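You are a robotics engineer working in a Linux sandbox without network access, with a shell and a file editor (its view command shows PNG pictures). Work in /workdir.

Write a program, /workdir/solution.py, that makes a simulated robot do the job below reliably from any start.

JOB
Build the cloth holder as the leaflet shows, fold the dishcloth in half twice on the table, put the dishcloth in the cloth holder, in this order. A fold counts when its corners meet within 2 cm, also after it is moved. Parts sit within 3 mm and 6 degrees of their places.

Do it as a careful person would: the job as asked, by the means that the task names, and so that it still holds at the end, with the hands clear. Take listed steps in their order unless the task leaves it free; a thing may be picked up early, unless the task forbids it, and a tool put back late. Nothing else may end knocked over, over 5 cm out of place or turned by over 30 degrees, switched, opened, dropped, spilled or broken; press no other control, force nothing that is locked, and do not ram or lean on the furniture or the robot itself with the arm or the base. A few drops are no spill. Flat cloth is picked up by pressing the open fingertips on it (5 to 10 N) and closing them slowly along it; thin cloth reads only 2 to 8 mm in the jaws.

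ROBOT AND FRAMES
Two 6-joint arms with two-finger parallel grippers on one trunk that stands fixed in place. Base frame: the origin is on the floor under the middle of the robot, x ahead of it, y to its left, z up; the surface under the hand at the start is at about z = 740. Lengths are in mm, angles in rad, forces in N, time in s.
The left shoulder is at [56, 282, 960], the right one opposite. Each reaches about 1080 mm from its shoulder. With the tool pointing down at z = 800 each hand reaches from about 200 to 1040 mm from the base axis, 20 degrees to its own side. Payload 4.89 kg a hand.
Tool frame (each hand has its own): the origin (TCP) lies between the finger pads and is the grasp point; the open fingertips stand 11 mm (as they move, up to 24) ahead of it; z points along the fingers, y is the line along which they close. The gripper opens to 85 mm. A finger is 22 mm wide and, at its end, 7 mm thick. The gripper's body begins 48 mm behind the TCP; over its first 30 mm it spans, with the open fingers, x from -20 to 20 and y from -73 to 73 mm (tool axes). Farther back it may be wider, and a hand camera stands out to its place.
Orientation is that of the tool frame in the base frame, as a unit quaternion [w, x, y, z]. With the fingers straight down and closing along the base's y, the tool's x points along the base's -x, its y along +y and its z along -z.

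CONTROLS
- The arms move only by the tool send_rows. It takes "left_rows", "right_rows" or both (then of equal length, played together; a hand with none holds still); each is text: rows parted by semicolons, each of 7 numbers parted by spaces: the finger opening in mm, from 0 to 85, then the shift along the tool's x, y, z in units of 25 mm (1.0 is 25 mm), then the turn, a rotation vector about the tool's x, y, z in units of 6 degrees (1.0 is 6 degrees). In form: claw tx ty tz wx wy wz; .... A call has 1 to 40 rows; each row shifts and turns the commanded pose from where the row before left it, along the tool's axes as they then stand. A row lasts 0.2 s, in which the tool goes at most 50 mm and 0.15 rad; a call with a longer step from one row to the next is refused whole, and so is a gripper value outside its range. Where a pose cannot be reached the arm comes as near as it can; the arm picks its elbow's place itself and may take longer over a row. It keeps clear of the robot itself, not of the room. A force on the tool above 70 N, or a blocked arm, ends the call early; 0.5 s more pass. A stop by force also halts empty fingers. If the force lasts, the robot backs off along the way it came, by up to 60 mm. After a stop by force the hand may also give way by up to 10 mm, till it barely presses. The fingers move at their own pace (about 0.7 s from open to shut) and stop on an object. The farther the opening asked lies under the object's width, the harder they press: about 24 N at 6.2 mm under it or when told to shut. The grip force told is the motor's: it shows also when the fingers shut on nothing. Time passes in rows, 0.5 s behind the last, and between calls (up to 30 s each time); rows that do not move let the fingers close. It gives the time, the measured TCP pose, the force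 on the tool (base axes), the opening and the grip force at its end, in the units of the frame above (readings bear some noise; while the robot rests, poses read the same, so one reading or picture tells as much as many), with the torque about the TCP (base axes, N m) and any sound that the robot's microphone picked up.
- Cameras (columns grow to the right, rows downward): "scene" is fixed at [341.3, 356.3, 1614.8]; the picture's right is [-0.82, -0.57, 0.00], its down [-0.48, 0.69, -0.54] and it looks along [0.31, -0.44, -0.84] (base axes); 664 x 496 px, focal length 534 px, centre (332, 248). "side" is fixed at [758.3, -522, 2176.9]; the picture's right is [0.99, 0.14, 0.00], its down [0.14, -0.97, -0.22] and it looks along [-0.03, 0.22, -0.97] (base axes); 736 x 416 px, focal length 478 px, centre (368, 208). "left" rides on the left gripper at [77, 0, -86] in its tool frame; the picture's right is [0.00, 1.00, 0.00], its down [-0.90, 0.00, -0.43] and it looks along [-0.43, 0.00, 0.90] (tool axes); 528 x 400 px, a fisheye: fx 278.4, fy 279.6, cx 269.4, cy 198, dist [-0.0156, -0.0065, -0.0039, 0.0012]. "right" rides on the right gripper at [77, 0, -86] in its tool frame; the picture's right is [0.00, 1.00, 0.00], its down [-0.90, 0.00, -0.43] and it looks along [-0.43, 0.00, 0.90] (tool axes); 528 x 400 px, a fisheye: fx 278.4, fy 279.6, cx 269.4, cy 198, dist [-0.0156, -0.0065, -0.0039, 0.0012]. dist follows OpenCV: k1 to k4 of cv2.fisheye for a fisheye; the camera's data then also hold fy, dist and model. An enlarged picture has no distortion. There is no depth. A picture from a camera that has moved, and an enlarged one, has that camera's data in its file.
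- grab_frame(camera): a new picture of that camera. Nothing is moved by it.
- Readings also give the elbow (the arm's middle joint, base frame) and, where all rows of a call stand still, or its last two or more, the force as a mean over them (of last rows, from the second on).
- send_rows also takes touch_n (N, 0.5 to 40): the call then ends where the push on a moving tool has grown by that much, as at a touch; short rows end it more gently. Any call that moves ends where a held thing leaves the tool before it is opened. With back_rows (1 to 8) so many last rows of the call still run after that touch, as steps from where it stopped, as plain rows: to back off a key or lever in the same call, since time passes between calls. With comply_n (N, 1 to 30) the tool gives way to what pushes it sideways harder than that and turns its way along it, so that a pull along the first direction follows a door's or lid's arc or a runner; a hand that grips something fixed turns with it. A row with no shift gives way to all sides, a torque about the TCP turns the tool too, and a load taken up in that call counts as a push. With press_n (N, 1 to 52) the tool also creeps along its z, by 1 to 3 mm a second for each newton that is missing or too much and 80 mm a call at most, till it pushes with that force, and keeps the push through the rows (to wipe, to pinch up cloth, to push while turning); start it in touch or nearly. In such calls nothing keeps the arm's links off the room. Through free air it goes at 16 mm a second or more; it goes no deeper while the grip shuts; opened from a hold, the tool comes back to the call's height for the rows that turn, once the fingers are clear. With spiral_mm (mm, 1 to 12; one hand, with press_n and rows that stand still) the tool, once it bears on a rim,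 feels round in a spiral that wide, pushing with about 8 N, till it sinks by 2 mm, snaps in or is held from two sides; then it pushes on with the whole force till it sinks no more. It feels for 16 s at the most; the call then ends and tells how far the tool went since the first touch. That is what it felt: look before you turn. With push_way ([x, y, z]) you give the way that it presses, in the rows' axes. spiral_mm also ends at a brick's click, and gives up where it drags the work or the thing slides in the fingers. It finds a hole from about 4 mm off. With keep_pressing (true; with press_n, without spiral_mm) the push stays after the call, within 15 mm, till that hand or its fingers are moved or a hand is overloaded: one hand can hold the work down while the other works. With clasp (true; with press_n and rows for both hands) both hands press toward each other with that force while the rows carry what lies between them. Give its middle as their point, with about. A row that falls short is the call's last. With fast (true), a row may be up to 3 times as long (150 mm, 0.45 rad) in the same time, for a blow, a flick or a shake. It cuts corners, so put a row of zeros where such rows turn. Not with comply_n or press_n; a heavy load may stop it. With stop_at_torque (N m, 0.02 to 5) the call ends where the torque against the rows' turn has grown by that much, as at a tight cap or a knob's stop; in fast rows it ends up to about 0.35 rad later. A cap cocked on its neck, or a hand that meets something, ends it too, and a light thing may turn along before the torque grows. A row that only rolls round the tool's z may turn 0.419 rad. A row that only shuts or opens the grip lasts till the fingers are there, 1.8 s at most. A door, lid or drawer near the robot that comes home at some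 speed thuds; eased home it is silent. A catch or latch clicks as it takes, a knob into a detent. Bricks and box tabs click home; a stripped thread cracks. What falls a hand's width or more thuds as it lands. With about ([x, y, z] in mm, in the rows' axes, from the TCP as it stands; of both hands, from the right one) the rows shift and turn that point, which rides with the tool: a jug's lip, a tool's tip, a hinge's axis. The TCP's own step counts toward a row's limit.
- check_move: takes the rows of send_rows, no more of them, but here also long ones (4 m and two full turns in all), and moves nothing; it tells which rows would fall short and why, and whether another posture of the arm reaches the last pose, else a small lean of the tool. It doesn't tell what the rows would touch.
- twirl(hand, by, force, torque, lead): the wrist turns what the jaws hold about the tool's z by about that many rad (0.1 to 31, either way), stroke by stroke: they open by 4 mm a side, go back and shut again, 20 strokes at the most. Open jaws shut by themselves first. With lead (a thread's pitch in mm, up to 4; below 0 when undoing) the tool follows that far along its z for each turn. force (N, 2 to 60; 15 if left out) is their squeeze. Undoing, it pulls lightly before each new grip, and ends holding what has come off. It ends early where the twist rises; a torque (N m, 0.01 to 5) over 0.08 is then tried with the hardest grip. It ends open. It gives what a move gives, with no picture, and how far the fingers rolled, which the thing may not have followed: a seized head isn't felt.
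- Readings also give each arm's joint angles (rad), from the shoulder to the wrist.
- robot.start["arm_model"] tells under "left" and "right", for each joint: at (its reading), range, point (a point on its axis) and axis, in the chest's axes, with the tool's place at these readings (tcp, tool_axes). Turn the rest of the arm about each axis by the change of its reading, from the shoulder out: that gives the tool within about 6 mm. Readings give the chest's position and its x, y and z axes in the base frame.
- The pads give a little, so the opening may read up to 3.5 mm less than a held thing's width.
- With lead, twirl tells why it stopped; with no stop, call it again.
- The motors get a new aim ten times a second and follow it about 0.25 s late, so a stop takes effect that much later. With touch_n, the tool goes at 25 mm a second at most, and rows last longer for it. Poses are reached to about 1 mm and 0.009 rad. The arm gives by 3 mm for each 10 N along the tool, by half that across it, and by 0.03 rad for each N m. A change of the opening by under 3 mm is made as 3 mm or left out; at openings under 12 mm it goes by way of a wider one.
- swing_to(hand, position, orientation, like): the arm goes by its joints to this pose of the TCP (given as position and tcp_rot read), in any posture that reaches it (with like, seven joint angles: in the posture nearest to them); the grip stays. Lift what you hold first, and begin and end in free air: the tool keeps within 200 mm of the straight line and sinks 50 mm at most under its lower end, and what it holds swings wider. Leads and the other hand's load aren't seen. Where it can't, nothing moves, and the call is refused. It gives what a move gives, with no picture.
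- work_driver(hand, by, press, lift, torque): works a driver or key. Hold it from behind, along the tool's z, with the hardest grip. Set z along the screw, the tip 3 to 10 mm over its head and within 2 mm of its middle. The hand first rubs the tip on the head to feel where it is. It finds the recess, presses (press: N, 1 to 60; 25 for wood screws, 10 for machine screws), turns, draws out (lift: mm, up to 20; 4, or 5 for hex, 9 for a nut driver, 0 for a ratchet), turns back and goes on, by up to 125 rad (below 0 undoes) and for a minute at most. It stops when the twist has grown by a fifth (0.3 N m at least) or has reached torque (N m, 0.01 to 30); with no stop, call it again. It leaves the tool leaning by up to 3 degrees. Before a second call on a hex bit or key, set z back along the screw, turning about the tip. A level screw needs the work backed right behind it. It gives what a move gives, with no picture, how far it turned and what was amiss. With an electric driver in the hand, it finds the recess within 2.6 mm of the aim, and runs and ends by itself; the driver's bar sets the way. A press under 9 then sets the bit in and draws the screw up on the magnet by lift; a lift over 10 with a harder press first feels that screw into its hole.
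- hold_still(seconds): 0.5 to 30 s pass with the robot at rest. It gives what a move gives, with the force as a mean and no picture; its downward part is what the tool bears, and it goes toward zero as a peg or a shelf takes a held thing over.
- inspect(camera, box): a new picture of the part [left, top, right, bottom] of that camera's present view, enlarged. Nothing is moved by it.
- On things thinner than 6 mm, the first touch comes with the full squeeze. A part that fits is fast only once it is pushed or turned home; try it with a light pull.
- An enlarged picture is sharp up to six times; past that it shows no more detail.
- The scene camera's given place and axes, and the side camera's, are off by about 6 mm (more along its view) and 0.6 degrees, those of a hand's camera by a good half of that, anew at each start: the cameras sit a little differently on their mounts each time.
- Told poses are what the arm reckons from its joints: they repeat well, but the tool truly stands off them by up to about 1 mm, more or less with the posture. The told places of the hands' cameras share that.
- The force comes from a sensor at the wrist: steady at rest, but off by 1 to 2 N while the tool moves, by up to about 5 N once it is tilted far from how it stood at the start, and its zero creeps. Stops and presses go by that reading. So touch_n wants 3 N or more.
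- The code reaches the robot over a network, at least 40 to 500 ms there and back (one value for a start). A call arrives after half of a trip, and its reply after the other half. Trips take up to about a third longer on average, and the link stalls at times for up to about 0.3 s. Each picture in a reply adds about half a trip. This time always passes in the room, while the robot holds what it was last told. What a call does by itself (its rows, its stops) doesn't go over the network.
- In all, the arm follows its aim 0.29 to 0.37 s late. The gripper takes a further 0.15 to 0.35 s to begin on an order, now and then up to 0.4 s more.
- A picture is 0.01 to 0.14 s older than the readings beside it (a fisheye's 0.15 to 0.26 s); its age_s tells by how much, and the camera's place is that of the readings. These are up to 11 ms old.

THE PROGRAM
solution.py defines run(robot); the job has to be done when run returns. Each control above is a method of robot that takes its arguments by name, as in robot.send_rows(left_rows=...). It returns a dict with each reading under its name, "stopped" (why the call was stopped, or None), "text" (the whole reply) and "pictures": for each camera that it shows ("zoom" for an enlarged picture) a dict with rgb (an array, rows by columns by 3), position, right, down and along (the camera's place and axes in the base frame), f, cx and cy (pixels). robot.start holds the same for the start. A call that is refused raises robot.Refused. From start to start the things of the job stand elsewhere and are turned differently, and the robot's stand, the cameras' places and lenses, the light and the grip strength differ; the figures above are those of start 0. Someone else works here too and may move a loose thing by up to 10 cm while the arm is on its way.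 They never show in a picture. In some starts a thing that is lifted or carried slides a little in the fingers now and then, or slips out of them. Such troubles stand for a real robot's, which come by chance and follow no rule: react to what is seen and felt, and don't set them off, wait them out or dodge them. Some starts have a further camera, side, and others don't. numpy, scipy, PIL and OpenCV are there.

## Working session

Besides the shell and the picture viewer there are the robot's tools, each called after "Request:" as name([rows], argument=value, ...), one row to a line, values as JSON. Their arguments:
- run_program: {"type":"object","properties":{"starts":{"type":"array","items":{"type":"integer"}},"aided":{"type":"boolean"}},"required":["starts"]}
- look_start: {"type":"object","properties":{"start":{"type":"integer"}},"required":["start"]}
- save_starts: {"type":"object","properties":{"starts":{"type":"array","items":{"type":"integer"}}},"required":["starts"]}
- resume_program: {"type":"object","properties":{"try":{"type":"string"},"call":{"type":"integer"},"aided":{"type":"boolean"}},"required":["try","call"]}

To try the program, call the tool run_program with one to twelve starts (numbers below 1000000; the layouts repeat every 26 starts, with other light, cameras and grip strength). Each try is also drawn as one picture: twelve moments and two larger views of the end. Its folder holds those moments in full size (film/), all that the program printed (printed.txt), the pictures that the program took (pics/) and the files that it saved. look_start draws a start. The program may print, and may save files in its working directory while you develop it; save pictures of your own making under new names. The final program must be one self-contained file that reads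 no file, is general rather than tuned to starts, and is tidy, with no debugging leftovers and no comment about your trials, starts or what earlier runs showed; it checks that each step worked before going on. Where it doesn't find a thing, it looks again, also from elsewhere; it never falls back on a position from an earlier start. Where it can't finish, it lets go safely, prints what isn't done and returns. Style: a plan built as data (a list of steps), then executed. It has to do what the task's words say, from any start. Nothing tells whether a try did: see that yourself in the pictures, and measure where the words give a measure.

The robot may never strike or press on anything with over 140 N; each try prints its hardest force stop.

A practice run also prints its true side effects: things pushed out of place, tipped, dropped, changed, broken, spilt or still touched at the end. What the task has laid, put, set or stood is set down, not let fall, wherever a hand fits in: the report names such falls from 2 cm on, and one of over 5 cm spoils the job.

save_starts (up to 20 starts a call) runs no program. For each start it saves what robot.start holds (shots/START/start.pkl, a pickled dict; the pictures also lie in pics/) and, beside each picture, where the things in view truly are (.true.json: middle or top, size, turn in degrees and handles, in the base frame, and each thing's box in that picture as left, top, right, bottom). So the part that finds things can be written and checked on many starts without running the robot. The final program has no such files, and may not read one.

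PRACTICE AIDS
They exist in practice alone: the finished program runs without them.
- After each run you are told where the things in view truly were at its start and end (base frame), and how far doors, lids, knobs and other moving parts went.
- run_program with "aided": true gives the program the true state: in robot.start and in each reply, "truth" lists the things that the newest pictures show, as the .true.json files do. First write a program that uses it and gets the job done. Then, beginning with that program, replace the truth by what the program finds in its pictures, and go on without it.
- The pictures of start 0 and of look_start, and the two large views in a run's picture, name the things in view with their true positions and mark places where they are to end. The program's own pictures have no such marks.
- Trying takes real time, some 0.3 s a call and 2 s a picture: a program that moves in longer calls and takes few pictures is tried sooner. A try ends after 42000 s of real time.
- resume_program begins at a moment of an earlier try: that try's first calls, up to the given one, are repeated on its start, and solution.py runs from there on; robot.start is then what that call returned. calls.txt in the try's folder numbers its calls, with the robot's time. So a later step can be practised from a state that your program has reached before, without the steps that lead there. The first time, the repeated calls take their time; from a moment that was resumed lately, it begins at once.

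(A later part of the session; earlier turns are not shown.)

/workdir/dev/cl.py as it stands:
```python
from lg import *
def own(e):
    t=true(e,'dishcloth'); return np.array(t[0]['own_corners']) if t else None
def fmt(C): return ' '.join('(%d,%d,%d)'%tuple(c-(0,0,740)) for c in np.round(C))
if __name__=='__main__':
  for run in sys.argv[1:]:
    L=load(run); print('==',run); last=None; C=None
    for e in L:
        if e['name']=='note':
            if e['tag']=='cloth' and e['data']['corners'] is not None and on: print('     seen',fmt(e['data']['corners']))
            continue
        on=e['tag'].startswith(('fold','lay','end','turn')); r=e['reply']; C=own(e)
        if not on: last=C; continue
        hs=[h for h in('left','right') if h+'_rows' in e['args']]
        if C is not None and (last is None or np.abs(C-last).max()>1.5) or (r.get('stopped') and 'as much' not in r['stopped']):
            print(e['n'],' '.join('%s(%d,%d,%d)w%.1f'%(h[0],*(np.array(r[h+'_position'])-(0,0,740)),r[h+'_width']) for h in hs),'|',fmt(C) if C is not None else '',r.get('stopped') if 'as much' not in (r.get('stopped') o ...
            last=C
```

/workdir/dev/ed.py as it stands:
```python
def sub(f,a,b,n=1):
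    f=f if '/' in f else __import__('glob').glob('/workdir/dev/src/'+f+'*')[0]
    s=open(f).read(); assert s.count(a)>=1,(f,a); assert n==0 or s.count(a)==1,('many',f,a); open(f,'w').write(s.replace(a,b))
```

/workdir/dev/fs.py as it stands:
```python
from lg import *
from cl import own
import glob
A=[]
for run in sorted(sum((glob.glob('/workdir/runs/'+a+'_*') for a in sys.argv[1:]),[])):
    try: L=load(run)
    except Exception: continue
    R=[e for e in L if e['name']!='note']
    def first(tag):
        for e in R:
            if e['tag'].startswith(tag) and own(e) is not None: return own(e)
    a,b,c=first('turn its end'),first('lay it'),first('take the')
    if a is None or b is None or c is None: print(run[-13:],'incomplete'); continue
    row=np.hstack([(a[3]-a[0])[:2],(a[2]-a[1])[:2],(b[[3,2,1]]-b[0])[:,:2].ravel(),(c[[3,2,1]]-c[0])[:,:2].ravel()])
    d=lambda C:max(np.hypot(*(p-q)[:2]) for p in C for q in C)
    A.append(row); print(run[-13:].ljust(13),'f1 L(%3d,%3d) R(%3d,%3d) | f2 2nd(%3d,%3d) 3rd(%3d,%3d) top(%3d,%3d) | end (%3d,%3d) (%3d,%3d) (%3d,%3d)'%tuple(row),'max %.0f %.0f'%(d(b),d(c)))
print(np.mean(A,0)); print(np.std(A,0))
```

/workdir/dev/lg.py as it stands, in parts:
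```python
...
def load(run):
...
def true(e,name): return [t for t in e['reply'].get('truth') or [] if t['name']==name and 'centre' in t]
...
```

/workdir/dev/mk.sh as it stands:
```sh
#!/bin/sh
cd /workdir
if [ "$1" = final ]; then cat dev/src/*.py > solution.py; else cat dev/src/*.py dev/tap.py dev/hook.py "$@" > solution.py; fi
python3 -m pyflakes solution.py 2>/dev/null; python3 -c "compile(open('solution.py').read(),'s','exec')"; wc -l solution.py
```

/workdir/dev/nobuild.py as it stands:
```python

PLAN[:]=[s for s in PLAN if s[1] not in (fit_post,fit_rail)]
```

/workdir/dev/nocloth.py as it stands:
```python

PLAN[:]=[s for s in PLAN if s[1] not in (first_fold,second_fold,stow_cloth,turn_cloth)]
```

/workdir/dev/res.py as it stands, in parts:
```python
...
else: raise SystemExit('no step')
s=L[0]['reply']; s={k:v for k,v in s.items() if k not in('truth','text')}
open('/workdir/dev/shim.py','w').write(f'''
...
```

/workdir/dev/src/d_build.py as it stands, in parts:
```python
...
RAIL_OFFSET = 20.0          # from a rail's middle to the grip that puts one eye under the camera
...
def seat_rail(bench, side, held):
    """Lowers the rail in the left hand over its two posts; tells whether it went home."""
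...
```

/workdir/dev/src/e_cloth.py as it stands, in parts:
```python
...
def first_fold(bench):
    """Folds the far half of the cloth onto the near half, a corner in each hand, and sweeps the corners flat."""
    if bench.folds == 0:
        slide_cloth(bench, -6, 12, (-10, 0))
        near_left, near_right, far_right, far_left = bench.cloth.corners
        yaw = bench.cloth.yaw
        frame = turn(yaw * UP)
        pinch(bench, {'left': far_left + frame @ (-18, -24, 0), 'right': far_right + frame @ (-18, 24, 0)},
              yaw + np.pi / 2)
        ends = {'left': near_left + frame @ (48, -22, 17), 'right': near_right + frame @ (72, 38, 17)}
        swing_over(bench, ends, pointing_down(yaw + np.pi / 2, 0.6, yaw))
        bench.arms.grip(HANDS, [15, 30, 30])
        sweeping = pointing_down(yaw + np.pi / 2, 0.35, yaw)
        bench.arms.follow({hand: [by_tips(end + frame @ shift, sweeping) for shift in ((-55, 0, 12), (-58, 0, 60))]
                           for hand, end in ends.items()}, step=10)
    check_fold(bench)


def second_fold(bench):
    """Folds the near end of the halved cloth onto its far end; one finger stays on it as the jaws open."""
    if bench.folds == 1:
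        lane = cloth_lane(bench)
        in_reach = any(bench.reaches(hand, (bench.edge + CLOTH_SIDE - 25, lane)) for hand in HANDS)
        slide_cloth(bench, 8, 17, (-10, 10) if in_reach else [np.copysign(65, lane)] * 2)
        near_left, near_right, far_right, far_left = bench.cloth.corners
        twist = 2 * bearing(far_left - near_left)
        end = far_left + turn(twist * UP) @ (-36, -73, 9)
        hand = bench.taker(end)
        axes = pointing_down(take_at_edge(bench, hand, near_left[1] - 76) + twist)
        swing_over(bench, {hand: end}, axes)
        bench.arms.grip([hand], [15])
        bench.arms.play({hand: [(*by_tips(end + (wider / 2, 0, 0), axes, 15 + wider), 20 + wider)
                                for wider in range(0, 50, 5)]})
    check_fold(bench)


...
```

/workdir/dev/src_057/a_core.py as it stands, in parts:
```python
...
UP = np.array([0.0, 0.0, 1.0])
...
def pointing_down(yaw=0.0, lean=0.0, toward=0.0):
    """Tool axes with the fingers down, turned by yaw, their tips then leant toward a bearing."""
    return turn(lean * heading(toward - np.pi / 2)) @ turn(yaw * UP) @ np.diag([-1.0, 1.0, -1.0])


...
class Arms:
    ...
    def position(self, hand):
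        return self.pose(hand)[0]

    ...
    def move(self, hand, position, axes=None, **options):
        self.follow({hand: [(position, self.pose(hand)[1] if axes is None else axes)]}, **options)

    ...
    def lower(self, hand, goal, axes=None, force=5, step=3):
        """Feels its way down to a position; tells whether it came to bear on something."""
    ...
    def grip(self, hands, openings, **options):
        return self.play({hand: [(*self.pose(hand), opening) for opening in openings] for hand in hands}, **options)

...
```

```bash
cd /workdir/dev; cat > rg.py <<'E'
from lg import *
L=load(sys.argv[1]); lo,hi=int(sys.argv[2]),int(sys.argv[3])
for e in L:
    if lo<=e['n']<=hi:
        if e['name']=='note' and e['tag']=='fit':
            d=e['data']
            if 'rail' in d['kind'] and d['by'] in('pick_rail','sight_held_rail'): print('   fit',e['n'],d['by'][:5],d['kind'][0],d['pos'],np.degrees(np.arctan2(d['axes'][1,0],d['axes'][0,0])).round(),np.degrees(np.arcsin(d['axes'][2,0])).round(1),round(d['sup'],2))
        elif e['name']=='send_rows' and 'rail' in e['tag']:
            r=e['reply']; h=[h for h in('left','right') if h+'_rows' in e['args']][0]; rows=[x.split() for x in e['args'][h+'_rows'].split(';')]
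            still=all(abs(float(v))<1e-4 for x in rows for v in x[1:])
            if still or 'left the tool' in (r['stopped'] or ''):
                print(e['n'],h[0],np.array(r[h+'_position']),'w',r[h+'_width'],'SLIP' if not still else '',[ ([int(v) for v in t['centre']],int(t.get('yaw')),t.get('tilt')) for t in true(e,'holder rail') if np.hypot(*(np.array(t['centre'])-r[h+'_position'])[:2])<140])
E
python3 rg.py 058_start1000 0 400
```

```text
   fit 17 pick_ t [620.7  -8.9 759.5] -3.0 1.1 0.96
19 l [550.7  -5.5 771.2] w 14.0  [([619, -9, 753], 34, 89)]
23 l [637.8 -26.7 782.1] w 32.1  [([660, -105, 763], 90, 90), ([685, -56, 752], -91, 0)]
   fit 31 pick_ r [683.9 -77.1 757.9] 1.0 1.8 0.78
33 l [684.5 -76.4 770.6] w 14.0  [([660, -124, 763], 92, 90), ([685, -76, 752], -89, 1)]
36 l [688.8 -46.2 769. ] w 32.1  [([663, -127, 762], 91, 90), ([690, -55, 752], -90, 0)]
   fit 44 pick_ r [ 689.6 -120.3  757. ] 5.0 1.6 0.79
46 l [ 698.9 -118.8  770.5] w 14.0  [([664, -164, 764], 95, 90), ([691, -119, 752], -85, 1)]
49 l [696.8 -45.7 768.1] w 32.1  [([664, -152, 762], 77, 89), ([689, -55, 752], -89, 1)]
   fit 57 pick_ r [692.4 -96.4 758. ] 4.0 1.9 1.0
59 l [ 642.4 -100.   769.1] w 14.0  [([666, -152, 763], 95, 91), ([692, -96, 752], -85, 1)]
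62 l [638.2 -47.1 769.3] w 32.1  [([665, -146, 761], 88, 90), ([688, -58, 752], -93, 0)]
   fit 74 pick_ r [686.3 -82.4 757.3] -8.0 0.8 1.0
76 l [636.5 -76.3 769.4] w 14.0  [([665, -146, 762], 84, 90), ([686, -83, 752], -97, 1)]
79 l [638.1 -46.5 768. ] w 32.1  [([665, -143, 761], 88, 90), ([688, -58, 752], -93, 0)]
   fit 87 pick_ r [687.2 -80.8 757.7] -7.0 1.2 1.0
89 l [637.4 -74.6 769.2] w 14.0  [([665, -143, 762], 85, 90), ([687, -80, 752], -96, 0)]
92 l [637.2 -46.1 769. ] w 32.1  [([664, -142, 762], 89, 90), ([688, -57, 752], -92, 0)]
   fit 100 pick_ r [ 684.6 -113.8  757.8] -4.0 1.7 0.98
102 l [ 634.6 -110.5  769.6] w 14.0  [([662, -164, 763], 86, 90), ([683, -114, 752], -95, 1)]
103 l [637.7 -47.9 809. ] w 0.0 SLIP [([662, -170, 763], 88, 90), ([683, -119, 752], -93, 0)]
104 l [637.7 -47.4 809.3] w 40.0  [([683, -135, 752], -92, 1)]
   fit 115 pick_ r [ 683.8 -136.2  757.7] -2.0 1.3 0.98
117 l [ 633.4 -134.2  769.5] w 14.0  [([661, -189, 761], 89, 90), ([683, -136, 752], -92, 1)]
120 l [637.7 -47.8 768.5] w 32.1  [([687, -48, 752], -90, 0)]
   fit 126 pick_ r [686.1 -48.1 757.6] -0.0 1.9 0.83
128 l [686.3 -48.2 770.3] w 14.0  [([662, -186, 753], 101, 90), ([687, -48, 752], -90, 0)]
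131 l [688.5 -47.1 768.9] w 32.1  [([689, -47, 752], -90, 0)]
   fit 137 pick_ r [688.3 -46.9 757.8] -0.0 1.9 0.85
139 l [688.6 -46.9 771.2] w 14.0  [([689, -47, 752], -90, 0)]
142 l [689.  -46.8 768.9] w 32.1  [([690, -47, 752], -90, 0)]
   fit 148 pick_ r [689.5 -47.  758.5] -0.0 2.2 0.81
150 l [669.4 -47.2 770.9] w 14.0  [([690, -47, 752], -90, 0)]
   fit 152 sight r [655.3  87.8 847.8] 2.0 -2.2 1.0
155 l [634.7  85.3 820.3] w 32.1  [([656, 87, 801], -88, 0)]
   fit 168 pick_ t [ 661.2 -190.9  756.9] -91.0 -1.7 1.0
170 l [ 661.7 -170.8  770.1] w 14.0  [([662, -190, 753], 111, 90)]
   fit 172 sight r [757.  197.3 852.3] -88.0 -1.1 0.39
176 l [638.5 -77.3 770.6] w 32.4  [([649, -97, 756], 0, 34)]
   fit 182 pick_ t [660.2 -96.7 763.2] -89.0 0.9 1.0
184 l [659.7 -76.6 775.1] w 14.0  [([660, -96, 755], 179, 91)]
185 l [671.9 -39.  865.7] w 0.0 SLIP [([661, -97, 755], 4, 89), ([656, 87, 801], -88, 0)]
186 l [671.8 -39.2 865.9] w 40.0  [([661, -97, 755], 4, 89), ([656, 87, 801], -88, 0)]
   fit 197 pick_ t [660.6 -98.5 759.4] -91.0 -2.3 1.0
199 l [661.4 -78.4 773.1] w 14.0  [([661, -97, 755], 6, 89)]
   fit 201 sight r [755.8 198.9 849. ] -88.0 -0.8 0.43
205 l [638.1 -76.6 771.2] w 32.4  [([648, -96, 756], 0, 31)]
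   fit 211 pick_ t [658.4 -96.1 763.5] -89.0 1.5 1.0
213 l [657.5 -75.6 775.5] w 14.0  [([658, -96, 755], 179, 91)]
   fit 215 sight r [757.1 193.5 849.1] -89.0 1.7 0.5
219 l [637.4 -76.4 771.9] w 32.4  [([649, -96, 756], 2, 30)]
   fit 226 pick_ t [659.7 -96.6 761.7] -88.0 -0.4 1.0
228 l [658.9 -76.8 774.8] w 14.0  [([660, -96, 755], 4, 90)]
   fit 230 sight r [754.6 200.  848.2] -88.0 1.2 0.46
234 l [637.7 -77.6 769.6] w 32.7  [([648, -96, 756], 0, 31)]
   fit 240 pick_ t [657.2 -96.9 763. ] -88.0 1.0 1.0
242 l [656.4 -77.  776.1] w 14.0  [([657, -96, 755], 179, 91)]
243 l [696.1  41.1 864.2] w 0.0 SLIP [([685, -54, 753], -86, 90), ([656, 87, 801], -88, 0)]
244 l [696.   40.8 864.3] w 40.0  [([685, -54, 753], -86, 90), ([656, 87, 801], -88, 0)]
   fit 253 pick_ t [684.9 -54.2 760.3] -96.0 2.3 1.0
255 l [687.2 -34.4 773.1] w 14.0  [([685, -54, 753], -86, 90), ([656, 87, 801], -88, 0)]
   fit 257 sight r [756.3 199.3 848.7] -88.0 1.6 0.48
261 l [638.7 -76.5 770. ] w 32.7  [([650, -96, 756], 0, 32)]
   fit 267 pick_ t [660.2 -96.4 762.7] -90.0 0.7 1.0
269 l [660.  -76.2 775. ] w 14.0  [([660, -96, 755], 71, 90)]
   fit 271 sight r [754.7 199.1 850.6] -88.0 0.6 0.46
275 l [637.6 -76.5 770.5] w 32.4  [([649, -96, 756], 0, 31)]
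   fit 281 pick_ t [659.4 -96.9 762.6] -90.0 0.3 1.0
283 l [658.5 -76.7 776.2] w 14.0  [([659, -96, 755], 3, 89)]
284 l [675.4 -25.  864.6] w 0.0 SLIP [([661, -97, 755], 2, 90), ([656, 87, 801], -88, 0)]
285 l [675.7 -24.9 864.8] w 40.0  [([661, -97, 755], 2, 90), ([656, 87, 801], -88, 0)]
   fit 296 pick_ t [660.3 -97.9 759.5] -89.0 -2.0 1.0
298 l [660.  -78.  773.1] w 14.0  [([661, -97, 755], 1, 89)]
   fit 300 sight r [756.3 197.3 850.7] -88.0 -1.1 0.41
304 l [637.8 -77.6 771. ] w 32.4  [([648, -96, 756], 0, 33)]
   fit 310 pick_ t [658.3 -96.9 763.3] -90.0 0.8 1.0
312 l [658.5 -77.7 775.8] w 14.0  [([659, -96, 755], 6, 90)]
   fit 314 sight r [753.6 200.1 848.2] -88.0 1.1 0.46
318 l [639.1 -78.2 773. ] w 32.1  [([652, -97, 755], 3, 25)]
   fit 325 pick_ r [646.7 -97.3 758.1] -88.0 0.1 1.0
327 l [646.3 -77.2 771.4] w 14.0  [([647, -97, 752], 2, 0)]
   fit 329 sight r [756.7 194.2 846.9] -89.0 -2.7 0.98
332 l [755.8 214.6 834.9] w 32.1  [([756, 194, 815], 2, 0), ([648, 295, 801], -88, 0)]
```

```bash
cd /workdir/dev; python3 - <<'E'
from ed import sub
sub('d_','''    if tipped:
        arms.move(hand, spot + 22 * UP, pointing_down(yaw, np.pi / 4))
    arms.lower(hand, spot - 3 * UP)
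    arms.grip([hand], [32])
''','''    if tipped:
        axes = pointing_down(yaw, np.pi / 4)
        arms.move(hand, spot + 22 * UP, axes)
    arms.lower(hand, spot - 3 * UP)
    arms.grip([hand], [24])
    arms.move(hand, arms.position(hand) - 25 * axes[:, 2], step=8)
''')
sub('d_','''        if hand == 'left' and abs(held.position[0] + RAIL_OFFSET) < 12 and seat_rail(bench, side, held):
''','''        well_held = held.edges is rail_edges and abs(held.position[0] + RAIL_OFFSET) < 12
        if hand == 'left' and well_held and seat_rail(bench, side, held):
''')
E
tail -3 ../runs/058_start1000/calls.txt | cut -c1-150; python3 res.py 058_start1000 "put on the back" dev/nocloth.py
```

```text
609 1324.0 s inspect
610 1328.4 s send_rows
611 1329.6 s hold_still
1555 solution.py
resume 058_start1000 call 158
```

Request:
resume_program(try="058_start1000", call=433, aided=true)

```text
start 1000: the program crashed; ended at 940 s after 0 calls; force stops 0; side effects: none; picture: runs/059_start1000/film.png
truly, at the start (base frame, mm): cloth holder middle [681.0, 98.0, 754.0], turned -103.0 degrees; corner post middle [605.0, -355.0, 784.0], turned -90.0 degrees; corner post middle [665.0, -355.0, 784.0], turned -90.0 degrees; corner post middle [725.0, -355.0, 784.0], turned -90.0 degrees; corner post middle [785.0, -355.0, 784.0], turned -90.0 degrees; holder rail middle [667.0, -594.0, 752.0], turned 110.0 degrees; holder rail middle [695.0, -470.0, 757.0], turned -90.0 degrees; holder rail middle [695.0, -415.0, 757.0], turned -90.0 degrees; dishcloth middle [706.0, -130.0, 747.0], its own corners [[556.0, 19.0, 781.0], [549.0, -272.0, 745.0], [853.0, -280.0, 743.0], [839.0, 22.0, 743.0]], 100% lying open; table top [895.0, -140.0, 740.0], turned 90.0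 degrees; cloth holder top [681.0, 98.0, 754.0], turned -103.0 degrees; rail board middle [695.0, -440.0, 750.0], turned -90.0 degrees
truly, at the end (base frame, mm): cloth holder middle [652.0, 191.0, 754.0], turned -88.0 degrees; corner post middle [752.0, 298.0, 788.0], turned -90.0 degrees; corner post middle [545.0, 292.0, 788.0], turned -90.0 degrees; corner post middle [760.0, 90.0, 788.0], turned -90.0 degrees; corner post middle [552.0, 84.0, 788.0], turned -90.0 degrees; holder rail middle [689.0, -173.0, 759.0], turned 61.0 degrees; holder rail middle [648.0, 295.0, 801.0], turned -88.0 degrees; holder rail middle [674.0, -69.0, 752.0], turned -119.0 degrees; dishcloth middle [681.0, -86.0, 748.0], its own corners [[536.0, 40.0, 743.0], [554.0, -159.0, 745.0], [751.0, -263.0, 743.0], [839.0, 21.0, 743.0]], 75% lying open; table top [895.0, -140.0, 740.0], turned 90.0 degrees; cloth holder top [652.0, 191.0, 754.0], turned -88.0 degrees; rail board middle [695.0, -440.0, 750.0], turned -90.0 degrees
Traceback (most recent call last):
  File "solution.py", line 1535, in run
    _T=Tap(robot); _run(_T); _T.tag='end'; _T.hold_still(seconds=0.5); print('wall',round(_tm.time()-_T._t))
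                   ~~~~^^^^
  File "solution.py", line 1488, in run
    bench = Bench(robot)
  File "solution.py", line 1547, in Bench
    robot.start=_START; b=_Bench(robot); a=b.arms; a.reading=robot.hold_still(seconds=0.5)
                          ~~~~~~^^^^^^^
  File "solution.py", line 700, in __init__
    self.arms = Arms(robot)
                ~~~~^^^^^^^
  File "solution.py", line 131, in __init__
    view = self.first_view[hand] = View(robot.start['pictures'][hand], self.mount[hand])
                                        ~~~~~~~~~~~~~~~~~~~~~~~^^^^^^
KeyError: 'left'
```

```bash
cd /workdir/dev; python3 rg.py 059_start1000 0 400; python3 res.py 057_start1010 "put on the back" dev/nocloth.py
```

```text
1555 solution.py
resume 057_start1010 call 205
```

Request:
resume_program(try="057_start1010", call=215, aided=true)

```text
start 1010: the program ran to its end; ended at 501 s after 43 calls; force stops 0; side effects: none; picture: runs/060_start1010/film.png
truly, at the start (base frame, mm): cloth holder middle [775.0, 301.0, 754.0], turned -87.0 degrees; corner post middle [705.0, -255.0, 784.0], turned -90.0 degrees; corner post middle [765.0, -255.0, 784.0], turned -90.0 degrees; corner post middle [825.0, -255.0, 784.0], turned -90.0 degrees; corner post middle [885.0, -255.0, 784.0], turned -90.0 degrees; holder rail middle [743.0, -509.0, 754.0], turned 173.0 degrees; holder rail middle [795.0, -370.0, 757.0], turned -90.0 degrees; holder rail middle [795.0, -315.0, 757.0], turned -90.0 degrees; dishcloth middle [806.0, -31.0, 743.0], its own corners [[651.0, 127.0, 743.0], [648.0, -175.0, 745.0], [952.0, -183.0, 743.0], [954.0, 119.0, 743.0]], 100% lying open; table top [995.0, -40.0, 740.0], turned 90.0 degrees; cloth holder top [775.0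, 301.0, 754.0], turned -87.0 degrees; rail board middle [795.0, -340.0, 750.0], turned -90.0 degrees
truly, at the end (base frame, mm): cloth holder middle [753.0, 288.0, 754.0], turned -90.0 degrees; corner post middle [857.0, 393.0, 788.0], turned -90.0 degrees; corner post middle [648.0, 392.0, 788.0], turned -91.0 degrees; corner post middle [858.0, 185.0, 788.0], turned -90.0 degrees; corner post middle [649.0, 183.0, 788.0], turned -90.0 degrees; holder rail middle [857.0, 289.0, 815.0], turned -180.0 degrees; holder rail middle [754.0, 184.0, 801.0], turned -90.0 degrees; holder rail middle [753.0, 392.0, 801.0], turned -90.0 degrees; dishcloth middle [806.0, -31.0, 743.0], its own corners [[651.0, 127.0, 743.0], [648.0, -175.0, 745.0], [952.0, -183.0, 743.0], [954.0, 119.0, 743.0]], 100% lying open; table top [995.0, -40.0, 740.0], turned 90.0 degrees; cloth holder top [753.0, 288.0, 754.0], turned -90.0 degrees
wall 108
```

```bash
cd /workdir/dev; python3 rg.py 060_start1010 0 400; python3 res.py 057_start1006 "turn its corners"; python3 fs.py 057
```

```text
   fit 11 pick_ r [ 696.9 -576.2  752.8] 74.0 2.4 0.94
13 r [ 691.7 -595.2  767.6] w 14.1  [([697, -575, 747], 164, 0)]
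17 r [732.4 -30.  772.3] w 24.0  [([732, -9, 752], -180, 0)]
   fit 25 pick_ r [732.7  -9.5 757.7] -90.0 0.1 1.0
27 l [732.8  10.3 771. ] w 14.1  [([733, -9, 752], -180, 0)]
   fit 29 sight r [855.8 289.8 847.5] -89.0 -1.4 0.95
   fit 36 sight r [858.1 289.1 847.2] -89.0 -2.3 0.93
39 l [856.9 309.2 835.1] w 32.0  [([857, 289, 815], -180, 0), ([753, 392, 801], -90, 0)]
1553 solution.py
resume 057_start1006 call 303
057_start1000 incomplete
057_start1001 f1 L(  1, -2) R( -2,  9) | f2 2nd(  0,  1) 3rd(  1, -5) top( 15,  1) | end ( -6, -3) ( -8, -8) (  7,-10) max 15 15
057_start1002 f1 L(  4, -4) R(  6,  8) | f2 2nd(  4,  1) 3rd(  3, -4) top( 19, -3) | end (  0,  0) ( -4, -6) ( 10,-10) max 19 15
057_start1003 f1 L( -4, -4) R(  0,  7) | f2 2nd(  4, -3) 3rd(  4, -6) top( 20, -2) | end ( -7, -7) ( -9,-11) (  7,-14) max 20 16
057_start1004 f1 L( -2,  0) R( -6, 10) | f2 2nd(  0, -2) 3rd(  2, -6) top( 17, -2) | end ( -7, -5) ( -6,-10) (  7, -9) max 17 15
057_start1005 f1 L(  4,  0) R( -5, 11) | f2 2nd(  1,  4) 3rd(  1, -1) top( 14,  8) | end ( -8,  2) ( -7, -5) (  3,  0) max 16 11
057_start1006 incomplete
057_start1007 f1 L(  1, -1) R( -3, 11) | f2 2nd(  2,  0) 3rd(  1, -3) top( 16, -2) | end ( -7, -3) ( -5, -9) (  9,-11) max 16 18
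057_start1008 f1 L(  1, -1) R( -1,  9) | f2 2nd(  2,  0) 3rd(  0,  1) top( 16,  2) | end ( -5,  0) ( -8, -1) (  7, -4) max 16 15
057_start1009 f1 L(  0,  0) R( -4, 10) | f2 2nd( -1,  0) 3rd( -5, -1) top( 10,  1) | end ( -5, -3) (-10, -4) (  3, -5) max 15 13
057_start1010 incomplete
057_start1011 f1 L( -8, -7) R( -2,  7) | f2 2nd(  3, -9) 3rd(  1, -8) top( 17, -9) | end ( -7,-10) (-12,-10) (  2,-14) max 19 16
[-0.3 -2.1 -1.9  9.1  1.7 -0.9  0.9 -3.7 16.  -0.7 -5.8 -3.2 -7.7 -7.1  6.1 -8.6]
[3.6 2.3 3.3 1.4 1.7 3.4 2.4 2.7 2.7 4.3 2.2 3.5 2.4 3.1 2.6 4.4]
```

```bash
cd /workdir/dev; python3 fs.py 047 048 049 050 051 052 053 2>&1 | grep -v incomplete; cat f9.py; cat lay.py; cat cl.py
```

```text
s/047_start58 f1 L(  4,  2) R( -5, 16) | f2 2nd( -6,  5) 3rd(-10,  6) top( -6, 14) | end (-12,  6) (-16,  8) (-13, 11) max 15 18
s/047_start70 f1 L(  1,  0) R( -4, 12) | f2 2nd( -1,  0) 3rd( -5,  3) top(  6,  8) | end ( -8, -3) (-14,  0) ( -4,  0) max 12 14
s/047_start76 f1 L(  0,  3) R( -8, 11) | f2 2nd( -3, -1) 3rd(-10,  3) top(  3, 10) | end ( -9, -5) (-18,  1) ( -8,  3) max 15 18
s/047_start84 f1 L(-10, -7) R( -6,  9) | f2 2nd(  1, -9) 3rd(  2,-12) top( 14, -8) | end ( -7,-11) ( -6,-17) (  4,-17) max 16 18
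s/047_start95 f1 L(  3, -1) R( -5,  9) | f2 2nd(  0,  3) 3rd( -4,  3) top( 10, 10) | end ( -9, -1) (-10, -2) (  3, -1) max 16 13
s/053_start14 f1 L(  2,  2) R(  0, 10) | f2 2nd( -1,  3) 3rd( -1, -2) top( 13, -2) | end ( -4,  1) ( -6, -5) (  6,-10) max 15 15
s/053_start74 f1 L( -1,  0) R( -7,  8) | f2 2nd(  0, -2) 3rd(  4, -6) top( 19, -2) | end ( -7, -3) ( -3, -8) ( 12, -8) max 19 20
s/053_start84 f1 L( -5, -2) R( -4,  6) | f2 2nd(  1, -4) 3rd(  2, -6) top( 17,  2) | end ( -9, -5) ( -7,-10) (  8,-10) max 17 18
[ -0.8  -0.4  -4.9  10.1  -1.1  -0.6  -2.8  -1.4   9.5   4.   -8.1  -2.6 -10.   -4.1   1.   -4. ]
[4.4 3.  2.3 2.8 2.2 4.2 5.1 5.8 7.7 7.1 2.1 4.6 5.1 7.2 8.  8.3]
from lg import *
from cl import own
import glob
X=[]
U=lambda v:v/np.linalg.norm(v)
for run in sorted(sum((glob.glob('/workdir/runs/'+a+'_*') for a in sys.argv[1:]),[])):
    try: L=load(run)
    except Exception: continue
    R=[e for e in L if e['name']!='note' and e['tag'].startswith('fold it')]
    for h in ('left','right'):
        i=[k for k,e in enumerate(R) if h+'_rows' in e['args'] and e['reply'][h+'_width']<8]
        if len(i)>1: break
    else: continue
    i=i[0]; b=own(R[i-2]); P=[pose(e,h) for e in R[i:i+2]]; T=[p+24*A[:,2] for p,A in P]; c=own(R[i+4]); m=own(R[i+1])
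    s=[e['data']['corners'] for e in L if e['name']=='note' and e['tag']=='cloth' and e['n']<R[i]['n']][-1]
    s2=[e['data']['corners'] for e in L if e['name']=='note' and e['tag']=='cloth' and e['n']>R[i]['n']][0]
    yaw=np.arctan(P[1][1][1,1]/P[1][1][0,1]); yaw=-np.arctan(P[1][1][1,1]/P[1][1][0,1])*-1
    Rz=Rotation.from_rotvec([0,0,yaw]).as_matrix()
    N=s[1]+152.5*U(s[0]-s[1]); F=s[2]+152.5*U(s[3]-s[2])
    row=[*(s[0]-b[2])[:2],*(s[3]-b[3])[:2],np.linalg.norm(s[0]-s[1]),np.linalg.norm(s[3]-s[2]),*(N-(b[1]+b[2])/2)[:2],*(F-(b[0]+b[3])/2)[:2],np.degrees(yaw),*((b[1]+b[2])/2-T[0])[:2],*(((c[1]+c[2])/2-T[1])@Rz)[:2],*((c[1]+c[2]-c[0]-c[3])/2@Rz)[:2],*np.linalg.norm(s2-np.roll(s2,-1,0),axis=1)]
    X.append(row)
    print(run[-11:],h[0],'seen-top(%2.0f,%2.0f)(%2.0f,%2.0f) len %.0f %.0f mid err(%2.0f,%2.0f)(%2.0f,%2.0f) yaw%4.1f N-T(%3.0f,%3.0f) N-E(%3.0f,%3.0f) res(%3.0f,%3.0f) sides %.0f %.0f %.0f %.0f'%tuple(row))
print(np.mean(X,0)); print(np.std(X,0))
from lg import *
from cl import *
for run in sys.argv[1:]:
    L=load(run)
    E=[t for t in L[0]['reply']['truth'] if t['name']=='table'][0]['top'][0]-400
    print('==',run,'edge',E)
    for e in L:
        if e['name']=='note' or not e['tag'].startswith('lay'): continue
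        if 'left_rows' in e['args']:
            p,A=pose(e,'left')
            if A[2,2]>-0.95:
                print(e['n'],p-(E,0,740),'lean',round(np.degrees(np.arccos(-A[2,2]))),'w',e['reply']['left_width'],fmt(own(e)-(E,0,0)), e['reply']['left_wrist_force'],e['reply']['stopped'] or '')
from lg import *
def own(e):
    t=true(e,'dishcloth'); return np.array(t[0]['own_corners']) if t else None
def fmt(C): return ' '.join('(%d,%d,%d)'%tuple(c-(0,0,740)) for c in np.round(C))
if __name__=='__main__':
  for run in sys.argv[1:]:
    L=load(run); print('==',run); last=None; C=None
    for e in L:
        if e['name']=='note':
            if e['tag']=='cloth' and e['data']['corners'] is not None and on: print('     seen',fmt(e['data']['corners']))
            continue
        on=e['tag'].startswith(('fold','lay','end','turn')); r=e['reply']; C=own(e)
        if not on: last=C; continue
        hs=[h for h in('left','right') if h+'_rows' in e['args']]
        if C is not None and (last is None or np.abs(C-last).max()>1.5) or (r.get('stopped') and 'as much' not in r['stopped']):
            print(e['n'],' '.join('%s(%d,%d,%d)w%.1f'%(h[0],*(np.array(r[h+'_position'])-(0,0,740)),r[h+'_width']) for h in hs),'|',fmt(C) if C is not None else '',r.get('stopped') if 'as much' not in (r.get('stopped') or 'as much') else '')
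            last=C
```

Request:
resume_program(try="057_start1006", call=303, aided=true)

```text
start 1006: the program ran to its end; ended at 828 s after 41 calls; force stops 0; side effects: none; picture: runs/061_start1006/film.png
truly, at the start (base frame, mm): cloth holder middle [639.0, 103.0, 755.0], turned -107.0 degrees; corner post middle [555.0, -405.0, 784.0], turned -90.0 degrees; corner post middle [615.0, -405.0, 784.0], turned -90.0 degrees; corner post middle [675.0, -405.0, 784.0], turned -90.0 degrees; corner post middle [735.0, -405.0, 784.0], turned -90.0 degrees; holder rail middle [634.0, -672.0, 747.0], turned -57.0 degrees; holder rail middle [645.0, -520.0, 757.0], turned -90.0 degrees; holder rail middle [645.0, -465.0, 757.0], turned -90.0 degrees; dishcloth middle [657.0, -180.0, 743.0], its own corners [[506.0, -21.0, 743.0], [499.0, -323.0, 745.0], [801.0, -332.0, 743.0], [804.0, -30.0, 743.0]], 100% lying open; table top [845.0, -190.0, 740.0], turned 90.0 degrees; cloth holder top [639.0, 103.0, 755.0], turned -107.0 degrees; rail board middle [645.0, -490.0, 750.0], turned -90.0 degrees
truly, at the end (base frame, mm): cloth holder middle [608.0, 143.0, 754.0], turned -90.0 degrees; corner post middle [712.0, 247.0, 788.0], turned -91.0 degrees; corner post middle [504.0, 247.0, 788.0], turned -91.0 degrees; corner post middle [711.0, 38.0, 788.0], turned -73.0 degrees; corner post middle [503.0, 38.0, 788.0], turned -90.0 degrees; holder rail middle [711.0, 143.0, 815.0], turned 180.0 degrees; holder rail middle [607.0, 38.0, 801.0], turned -90.0 degrees; holder rail middle [608.0, 247.0, 801.0], turned 90.0 degrees; dishcloth middle [609.0, 138.0, 772.0], its own corners [[528.0, 95.0, 757.0], [533.0, 80.0, 772.0], [519.0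, 91.0, 765.0], [522.0, 96.0, 762.0]], 25% lying open; table top [845.0, -190.0, 740.0], turned 90.0 degrees; cloth holder top [608.0, 143.0, 754.0], turned -90.0 degrees; rail board middle [645.0, -490.0, 750.0], turned -90.0 degrees; red t-shirt middle [745.0, 516.0, 742.0], its own corners (two of the hem, then the upper outer ends) [[578.0, 285.0, 742.0], [911.0, 285.0, 742.0], [997.0, 631.0, 743.0], [493.0, 631.0, 743.0]], the middle of its top edge [745.0, 719.0, 742.0], 100% lying open
wall 260
```

```bash
cd /workdir/dev; python3 cl.py 057_start1003 | cut -c1-200; python3 - <<'E'
from ed import sub
sub('e_','(72, 38, 17)','(72, 30, 17)')
sub('e_','(-36, -73, 9)','(-35, -76, 9)')
sub('/workdir/dev/res.py',"s=L[0]['reply']; s=","s=L[0]['reply'] if L[0]['reply']['pictures'].get('left') else load(sorted(glob.glob('/workdir/runs/*_'+sys.argv[1].split('_')[1]))[0])[0]['reply']; s=")
E
./mk.sh dev/nobuild.py
```

```text
== 057_start1003
     seen (597,76,5) (598,-226,5) (906,-231,5) (905,73,5)
261 r(592,-84,19)w71.2 | (551,68,3) (551,-235,5) (855,-239,3) (854,62,3) 
     seen (546,67,5) (550,-237,5) (858,-237,5) (855,66,5)
268 l(838,41,26)w7.7 r(838,-214,27)w7.7 | (569,69,3) (569,-234,5) (843,-238,3) (841,59,7) 
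269 l(580,44,39)w4.0 r(607,-198,38)w4.0 | (568,69,3) (569,-233,5) (623,-221,20) (592,62,24) 
270 l(580,44,39)w30.1 r(607,-198,38)w30.1 | (568,69,3) (569,-234,5) (631,-207,25) (572,62,34) 
271 l(528,44,103)w30.1 r(555,-199,104)w30.1 | (568,69,3) (569,-234,5) (569,-227,19) (564,65,14) 
     seen (561,66,14) (569,-228,14) (723,-243,14) (718,66,14)
278 r(698,-85,19)w80.8 | (843,-1,3) (548,-24,5) (555,-22,19) (840,2,15) 
279 r(719,-84,364)w80.3 | (845,-2,3) (548,-24,5) (554,-22,19) (841,1,14) 
     seen (551,-22,14) (551,-177,14) (850,-151,14) (841,4,14)
     seen (552,-22,14) (550,-177,14) (850,-152,14) (841,4,14)
286 r(681,-95,23)w70.7 | (830,-1,3) (527,-20,5) (534,-18,19) (826,2,14) 
     seen (531,-17,14) (531,-172,14) (829,-151,14) (825,5,14)
293 r(536,-93,30)w4.5 | (829,-1,3) (528,-24,9) (534,-19,20) (826,2,14) 
294 r(800,-71,46)w4.5 | (830,-1,3) (809,-5,32) (823,2,31) (826,3,13) 
295 r(800,-72,46)w15.7 | (830,-1,3) (809,-2,28) (824,4,25) (826,3,13) 
296 r(823,-72,40)w65.3 | (830,-1,3) (809,2,20) (825,7,11) (826,4,7) 
     seen (668,-14,25) (684,-157,25) (842,-147,25) (809,4,25)
302 r(621,-86,28)w80.3 | (692,-169,3) (696,-149,20) (700,-164,11) (696,-165,7) 
     seen (546,-19,25) (543,-171,25) (699,-148,25) (687,-9,25)
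306 r(618,-87,28)w80.3 | (693,-169,3) (699,-146,22) (701,-164,11) (697,-165,7) 
308 r(620,-85,27)w80.3 | (547,-169,3) (567,-170,23) (550,-175,13) (550,-172,8) 
309 r(660,-84,235)w80.0 | (546,-169,3) (566,-171,20) (550,-175,13) (550,-172,8) 
     seen (534,-20,25) (566,-173,25) (703,-143,25) (678,-3,25)
     seen (535,-20,25) (567,-174,25) (703,-143,25) (679,-4,25)
320 r(594,-94,30)w70.4 | (512,-166,-14) (526,-172,16) (511,-172,1) (511,-170,-5) 
     seen (520,-17,25) (525,-173,25) (664,-170,25) (667,-28,25)
327 l(544,-136,14)w80.3 | (516,-166,-16) (526,-172,17) (511,-172,1) (512,-170,-5) 
328 l(544,-136,14)w66.4 | (522,-165,-16) (526,-172,19) (510,-172,4) (510,-169,-1) 
329 l(536,-135,30)w66.4 | (511,-164,2) (526,-172,21) (509,-172,12) (509,-169,7) 
330 l(537,-135,30)w8.8 | (531,-157,12) (545,-171,40) (524,-173,35) (525,-170,29) 
331 l(741,210,222)w8.8 | (737,187,205) (750,175,232) (731,172,228) (731,175,221) 
332 l(631,209,47)w9.1 | (627,185,31) (640,174,58) (619,171,52) (620,174,46) 
333 l(645,209,60)w50.4 | (626,183,35) (631,170,53) (614,173,47) (615,176,42) 
334 l(596,209,92)w50.4 | (618,187,17) (625,173,32) (609,176,22) (611,180,19) 
     seen (633,307,37) (623,170,37) (767,162,37) (781,302,37)
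1542 solution.py
```

Request:
run_program(starts=[1003,1004,1008,1011], aided=true)

```text
start 1003: the program ran to its end; ended at 341 s after 119 calls; force stops 0; side effects: none; picture: runs/062_start1003/film.png
truly, at the start (base frame, mm): cloth holder middle [780.0, 251.0, 754.0], turned -94.0 degrees; corner post middle [655.0, -305.0, 784.0], turned -90.0 degrees; corner post middle [715.0, -305.0, 784.0], turned -90.0 degrees; corner post middle [775.0, -305.0, 784.0], turned -90.0 degrees; corner post middle [835.0, -305.0, 784.0], turned -90.0 degrees; holder rail middle [688.0, -530.0, 747.0], turned -99.0 degrees; holder rail middle [745.0, -420.0, 757.0], turned -90.0 degrees; holder rail middle [779.0, -357.0, 757.0], turned -97.0 degrees; dishcloth middle [756.0, -81.0, 743.0], its own corners [[601.0, 78.0, 743.0], [598.0, -224.0, 745.0], [902.0, -233.0, 743.0], [904.0, 69.0, 743.0]], 100% lying open; table top [945.0, -90.0, 740.0], turned 90.0 degrees; cloth holder top [780.0, 251.0, 754.0], turned -94.0 degrees; rail board middle [745.0, -390.0, 750.0], turned -90.0 degrees
truly, at the end (base frame, mm): cloth holder middle [701.0, 236.0, 754.0], turned -89.0 degrees; corner post middle [655.0, -305.0, 784.0], turned -90.0 degrees; corner post middle [715.0, -305.0, 784.0], turned -90.0 degrees; corner post middle [775.0, -305.0, 784.0], turned -90.0 degrees; corner post middle [835.0, -305.0, 784.0], turned -90.0 degrees; holder rail middle [688.0, -530.0, 747.0], turned -99.0 degrees; holder rail middle [745.0, -420.0, 757.0], turned -90.0 degrees; holder rail middle [779.0, -357.0, 757.0], turned -97.0 degrees; dishcloth middle [691.0, 227.0, 770.0], its own corners [[596.0, 197.0, 757.0], [617.0, 176.0, 771.0],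 [600.0, 181.0, 763.0], [595.0, 189.0, 760.0]], 26% lying open; table top [945.0, -90.0, 740.0], turned 90.0 degrees; cloth holder top [701.0, 236.0, 754.0], turned -89.0 degrees
wall 626

start 1004: the program ran to its end; ended at 309 s after 113 calls; force stops 0; side effects: none; picture: runs/062_start1004/film.png
truly, at the start (base frame, mm): cloth holder middle [649.0, 183.0, 754.0], turned -103.0 degrees; corner post middle [555.0, -355.0, 784.0], turned -90.0 degrees; corner post middle [615.0, -355.0, 784.0], turned -90.0 degrees; corner post middle [675.0, -355.0, 784.0], turned -90.0 degrees; corner post middle [735.0, -355.0, 784.0], turned -90.0 degrees; holder rail middle [604.0, -611.0, 754.0], turned -11.0 degrees; holder rail middle [591.0, -457.0, 757.0], turned 89.0 degrees; holder rail middle [645.0, -415.0, 757.0], turned -90.0 degrees; dishcloth middle [656.0, -131.0, 743.0], its own corners [[501.0, 27.0, 743.0], [498.0, -275.0, 745.0], [802.0, -283.0, 743.0], [804.0, 19.0, 743.0]], 100% lying open; table top [845.0, -140.0, 740.0], turned 90.0 degrees; cloth holder top [649.0, 183.0, 754.0], turned -103.0 degrees; rail board middle [645.0, -440.0, 750.0], turned -90.0 degrees; red t-shirt middle [745.0, 566.0, 742.0], its own corners (two of the hem, then the upper outer ends) [[578.0, 335.0, 742.0], [911.0, 335.0, 742.0], [997.0, 681.0, 743.0], [493.0, 681.0, 743.0]], the middle of its top edge [745.0, 769.0, 742.0], 100% lying open; cloth holder leaflet middle [1001.0, -161.0, 873.0], turned -78.0 degrees
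truly, at the end (base frame, mm): cloth holder middle [605.0, 191.0, 754.0], turned -92.0 degrees; corner post middle [555.0, -355.0, 784.0], turned -90.0 degrees; corner post middle [615.0, -355.0, 784.0], turned -90.0 degrees; corner post middle [675.0, -355.0, 784.0], turned -90.0 degrees; corner post middle [735.0, -355.0, 784.0], turned -90.0 degrees; holder rail middle [604.0, -611.0, 754.0], turned -11.0 degrees; holder rail middle [591.0, -457.0, 757.0], turned 89.0 degrees; holder rail middle [645.0, -415.0, 757.0], turned -90.0 degrees; dishcloth middle [604.0, 179.0, 770.0], its own corners [[523.0, 141.0, 757.0], [531.0, 126.0, 772.0], [515.0, 128.0, 763.0], [513.0, 131.0, 758.0]], 26% lying open; table top [845.0, -140.0, 740.0], turned 90.0 degrees; cloth holder top [605.0, 191.0, 754.0], turned -92.0 degrees; rail board middle [645.0, -440.0, 750.0], turned -90.0 degrees; red t-shirt middle [745.0, 566.0, 742.0], its own corners (two of the hem, then the upper outer ends) [[578.0, 335.0, 742.0], [911.0, 335.0, 742.0], [997.0, 681.0, 743.0], [493.0, 681.0, 743.0]], the middle of its top edge [745.0, 769.0, 742.0], 100% lying open
wall 561

start 1008: the program ran to its end; ended at 285 s after 112 calls; force stops 0; side effects: none; picture: runs/062_start1008/film.png
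truly, at the start (base frame, mm): cloth holder middle [634.0, 328.0, 754.0], turned -85.0 degrees; corner post middle [496.0, -204.0, 784.0], turned -93.0 degrees; corner post middle [556.0, -207.0, 784.0], turned -93.0 degrees; corner post middle [616.0, -210.0, 784.0], turned -93.0 degrees; corner post middle [676.0, -212.0, 784.0], turned -93.0 degrees; holder rail middle [563.0, -402.0, 757.0], turned -89.0 degrees; holder rail middle [581.0, -323.0, 757.0], turned -93.0 degrees; holder rail middle [499.0, -269.0, 757.0], turned 94.0 degrees; dishcloth middle [606.0, 19.0, 743.0], its own corners [[451.0, 177.0, 743.0], [448.0, -125.0, 745.0], [752.0, -133.0, 743.0], [754.0, 169.0, 743.0]], 100% lying open; table top [795.0, 10.0, 740.0], turned 90.0 degrees; cloth holder top [634.0, 328.0, 754.0], turned -85.0 degrees; rail board middle [582.0, -293.0, 750.0], turned -93.0 degrees; cloth holder leaflet middle [894.0, 41.0, 873.0], turned -94.0 degrees; red t-shirt middle [695.0, 716.0, 742.0], its own corners (two of the hem, then the upper outer ends) [[528.0, 485.0, 742.0], [861.0, 485.0, 742.0], [947.0, 831.0, 743.0], [443.0, 831.0, 743.0]], the middle of its top edge [695.0, 919.0, 742.0], 100% lying open
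truly, at the end (base frame, mm): cloth holder middle [612.0, 337.0, 754.0], turned -91.0 degrees; corner post middle [496.0, -204.0, 784.0], turned -93.0 degrees; corner post middle [556.0, -207.0, 784.0], turned -93.0 degrees; corner post middle [616.0, -210.0, 784.0], turned -93.0 degrees; corner post middle [676.0, -212.0, 784.0], turned -93.0 degrees; holder rail middle [563.0, -402.0, 757.0], turned -89.0 degrees; holder rail middle [581.0, -323.0, 757.0], turned -93.0 degrees; holder rail middle [499.0, -269.0, 757.0], turned 94.0 degrees; dishcloth middle [608.0, 330.0, 770.0], its own corners [[524.0, 282.0, 757.0], [532.0, 275.0, 774.0], [518.0, 277.0, 768.0], [519.0, 279.0, 762.0]], 26% lying open; table top [795.0, 10.0, 740.0], turned 90.0 degrees; cloth holder top [612.0, 337.0, 754.0], turned -91.0 degrees; red t-shirt middle [695.0, 716.0, 742.0], its own corners (two of the hem, then the upper outer ends) [[528.0, 485.0, 742.0], [861.0, 485.0, 742.0], [947.0, 831.0, 743.0], [443.0, 831.0, 743.0]], the middle of its top edge [695.0, 919.0, 742.0], 100% lying open
wall 521

start 1011: the program ran to its end; ended at 215 s after 84 calls; force stops 0; side effects: none; picture: runs/062_start1011/film.png
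truly, at the start (base frame, mm): cloth holder middle [680.0, 167.0, 754.0], turned -72.0 degrees; corner post middle [555.0, -255.0, 784.0], turned -90.0 degrees; corner post middle [615.0, -255.0, 784.0], turned -90.0 degrees; corner post middle [675.0, -255.0, 784.0], turned -90.0 degrees; corner post middle [735.0, -255.0, 784.0], turned -90.0 degrees; holder rail middle [584.0, -484.0, 747.0], turned -89.0 degrees; holder rail middle [645.0, -370.0, 757.0], turned -90.0 degrees; holder rail middle [645.0, -315.0, 757.0], turned -90.0 degrees; dishcloth middle [656.0, -30.0, 748.0], its own corners [[508.0, 126.0, 743.0], [498.0, -170.0, 745.0], [800.0, -181.0, 743.0], [799.0, 114.0, 775.0]], 100% lying open; table top [845.0, -40.0, 740.0], turned 90.0 degrees; cloth holder top [680.0, 167.0, 754.0], turned -72.0 degrees; rail board middle [645.0, -340.0, 750.0], turned -90.0 degrees
truly, at the end (base frame, mm): cloth holder middle [612.0, 284.0, 754.0], turned -92.0 degrees; corner post middle [555.0, -255.0, 784.0], turned -90.0 degrees; corner post middle [615.0, -255.0, 784.0], turned -90.0 degrees; corner post middle [675.0, -255.0, 784.0], turned -90.0 degrees; corner post middle [735.0, -255.0, 784.0], turned -90.0 degrees; holder rail middle [584.0, -484.0, 747.0], turned -89.0 degrees; holder rail middle [645.0, -370.0, 757.0], turned -90.0 degrees; holder rail middle [645.0, -315.0, 757.0], turned -90.0 degrees; dishcloth middle [544.0, -37.0, 748.0], its own corners [[464.0, 115.0, 743.0], [474.0, -185.0, 745.0], [544.0, -180.0, 755.0], [533.0, 110.0, 755.0]], 49% lying open; table top [845.0, -40.0, 740.0], turned 90.0 degrees; cloth holder top [612.0, 284.0, 754.0], turned -92.0 degrees; red t-shirt middle [745.0, 666.0, 742.0], its own corners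 (two of the hem, then the upper outer ends) [[578.0, 435.0, 742.0], [911.0, 435.0, 742.0], [997.0, 781.0, 743.0], [493.0, 781.0, 743.0]], the middle of its top edge [745.0, 869.0, 742.0], 100% lying open
fold the dishcloth in half: the corners of the dishcloth do not meet
fold the dishcloth in half: the corners of the dishcloth do not meet
fold the dishcloth in half: the corners of the dishcloth do not meet
fold the dishcloth in half: the corners of the dishcloth do not meet
fold the dishcloth in half: the corners of the dishcloth do not meet
fold the dishcloth in half: the corners of the dishcloth do not meet
fold the dishcloth in half: the corners of the dishcloth do not meet
fold the dishcloth in half: the corners of the dishcloth do not meet
Not done: fold the dishcloth in half; turn its end to the front; fold it in half again; turn its corners to the front right; lay it into the holder; take the hands clear
wall 395
```

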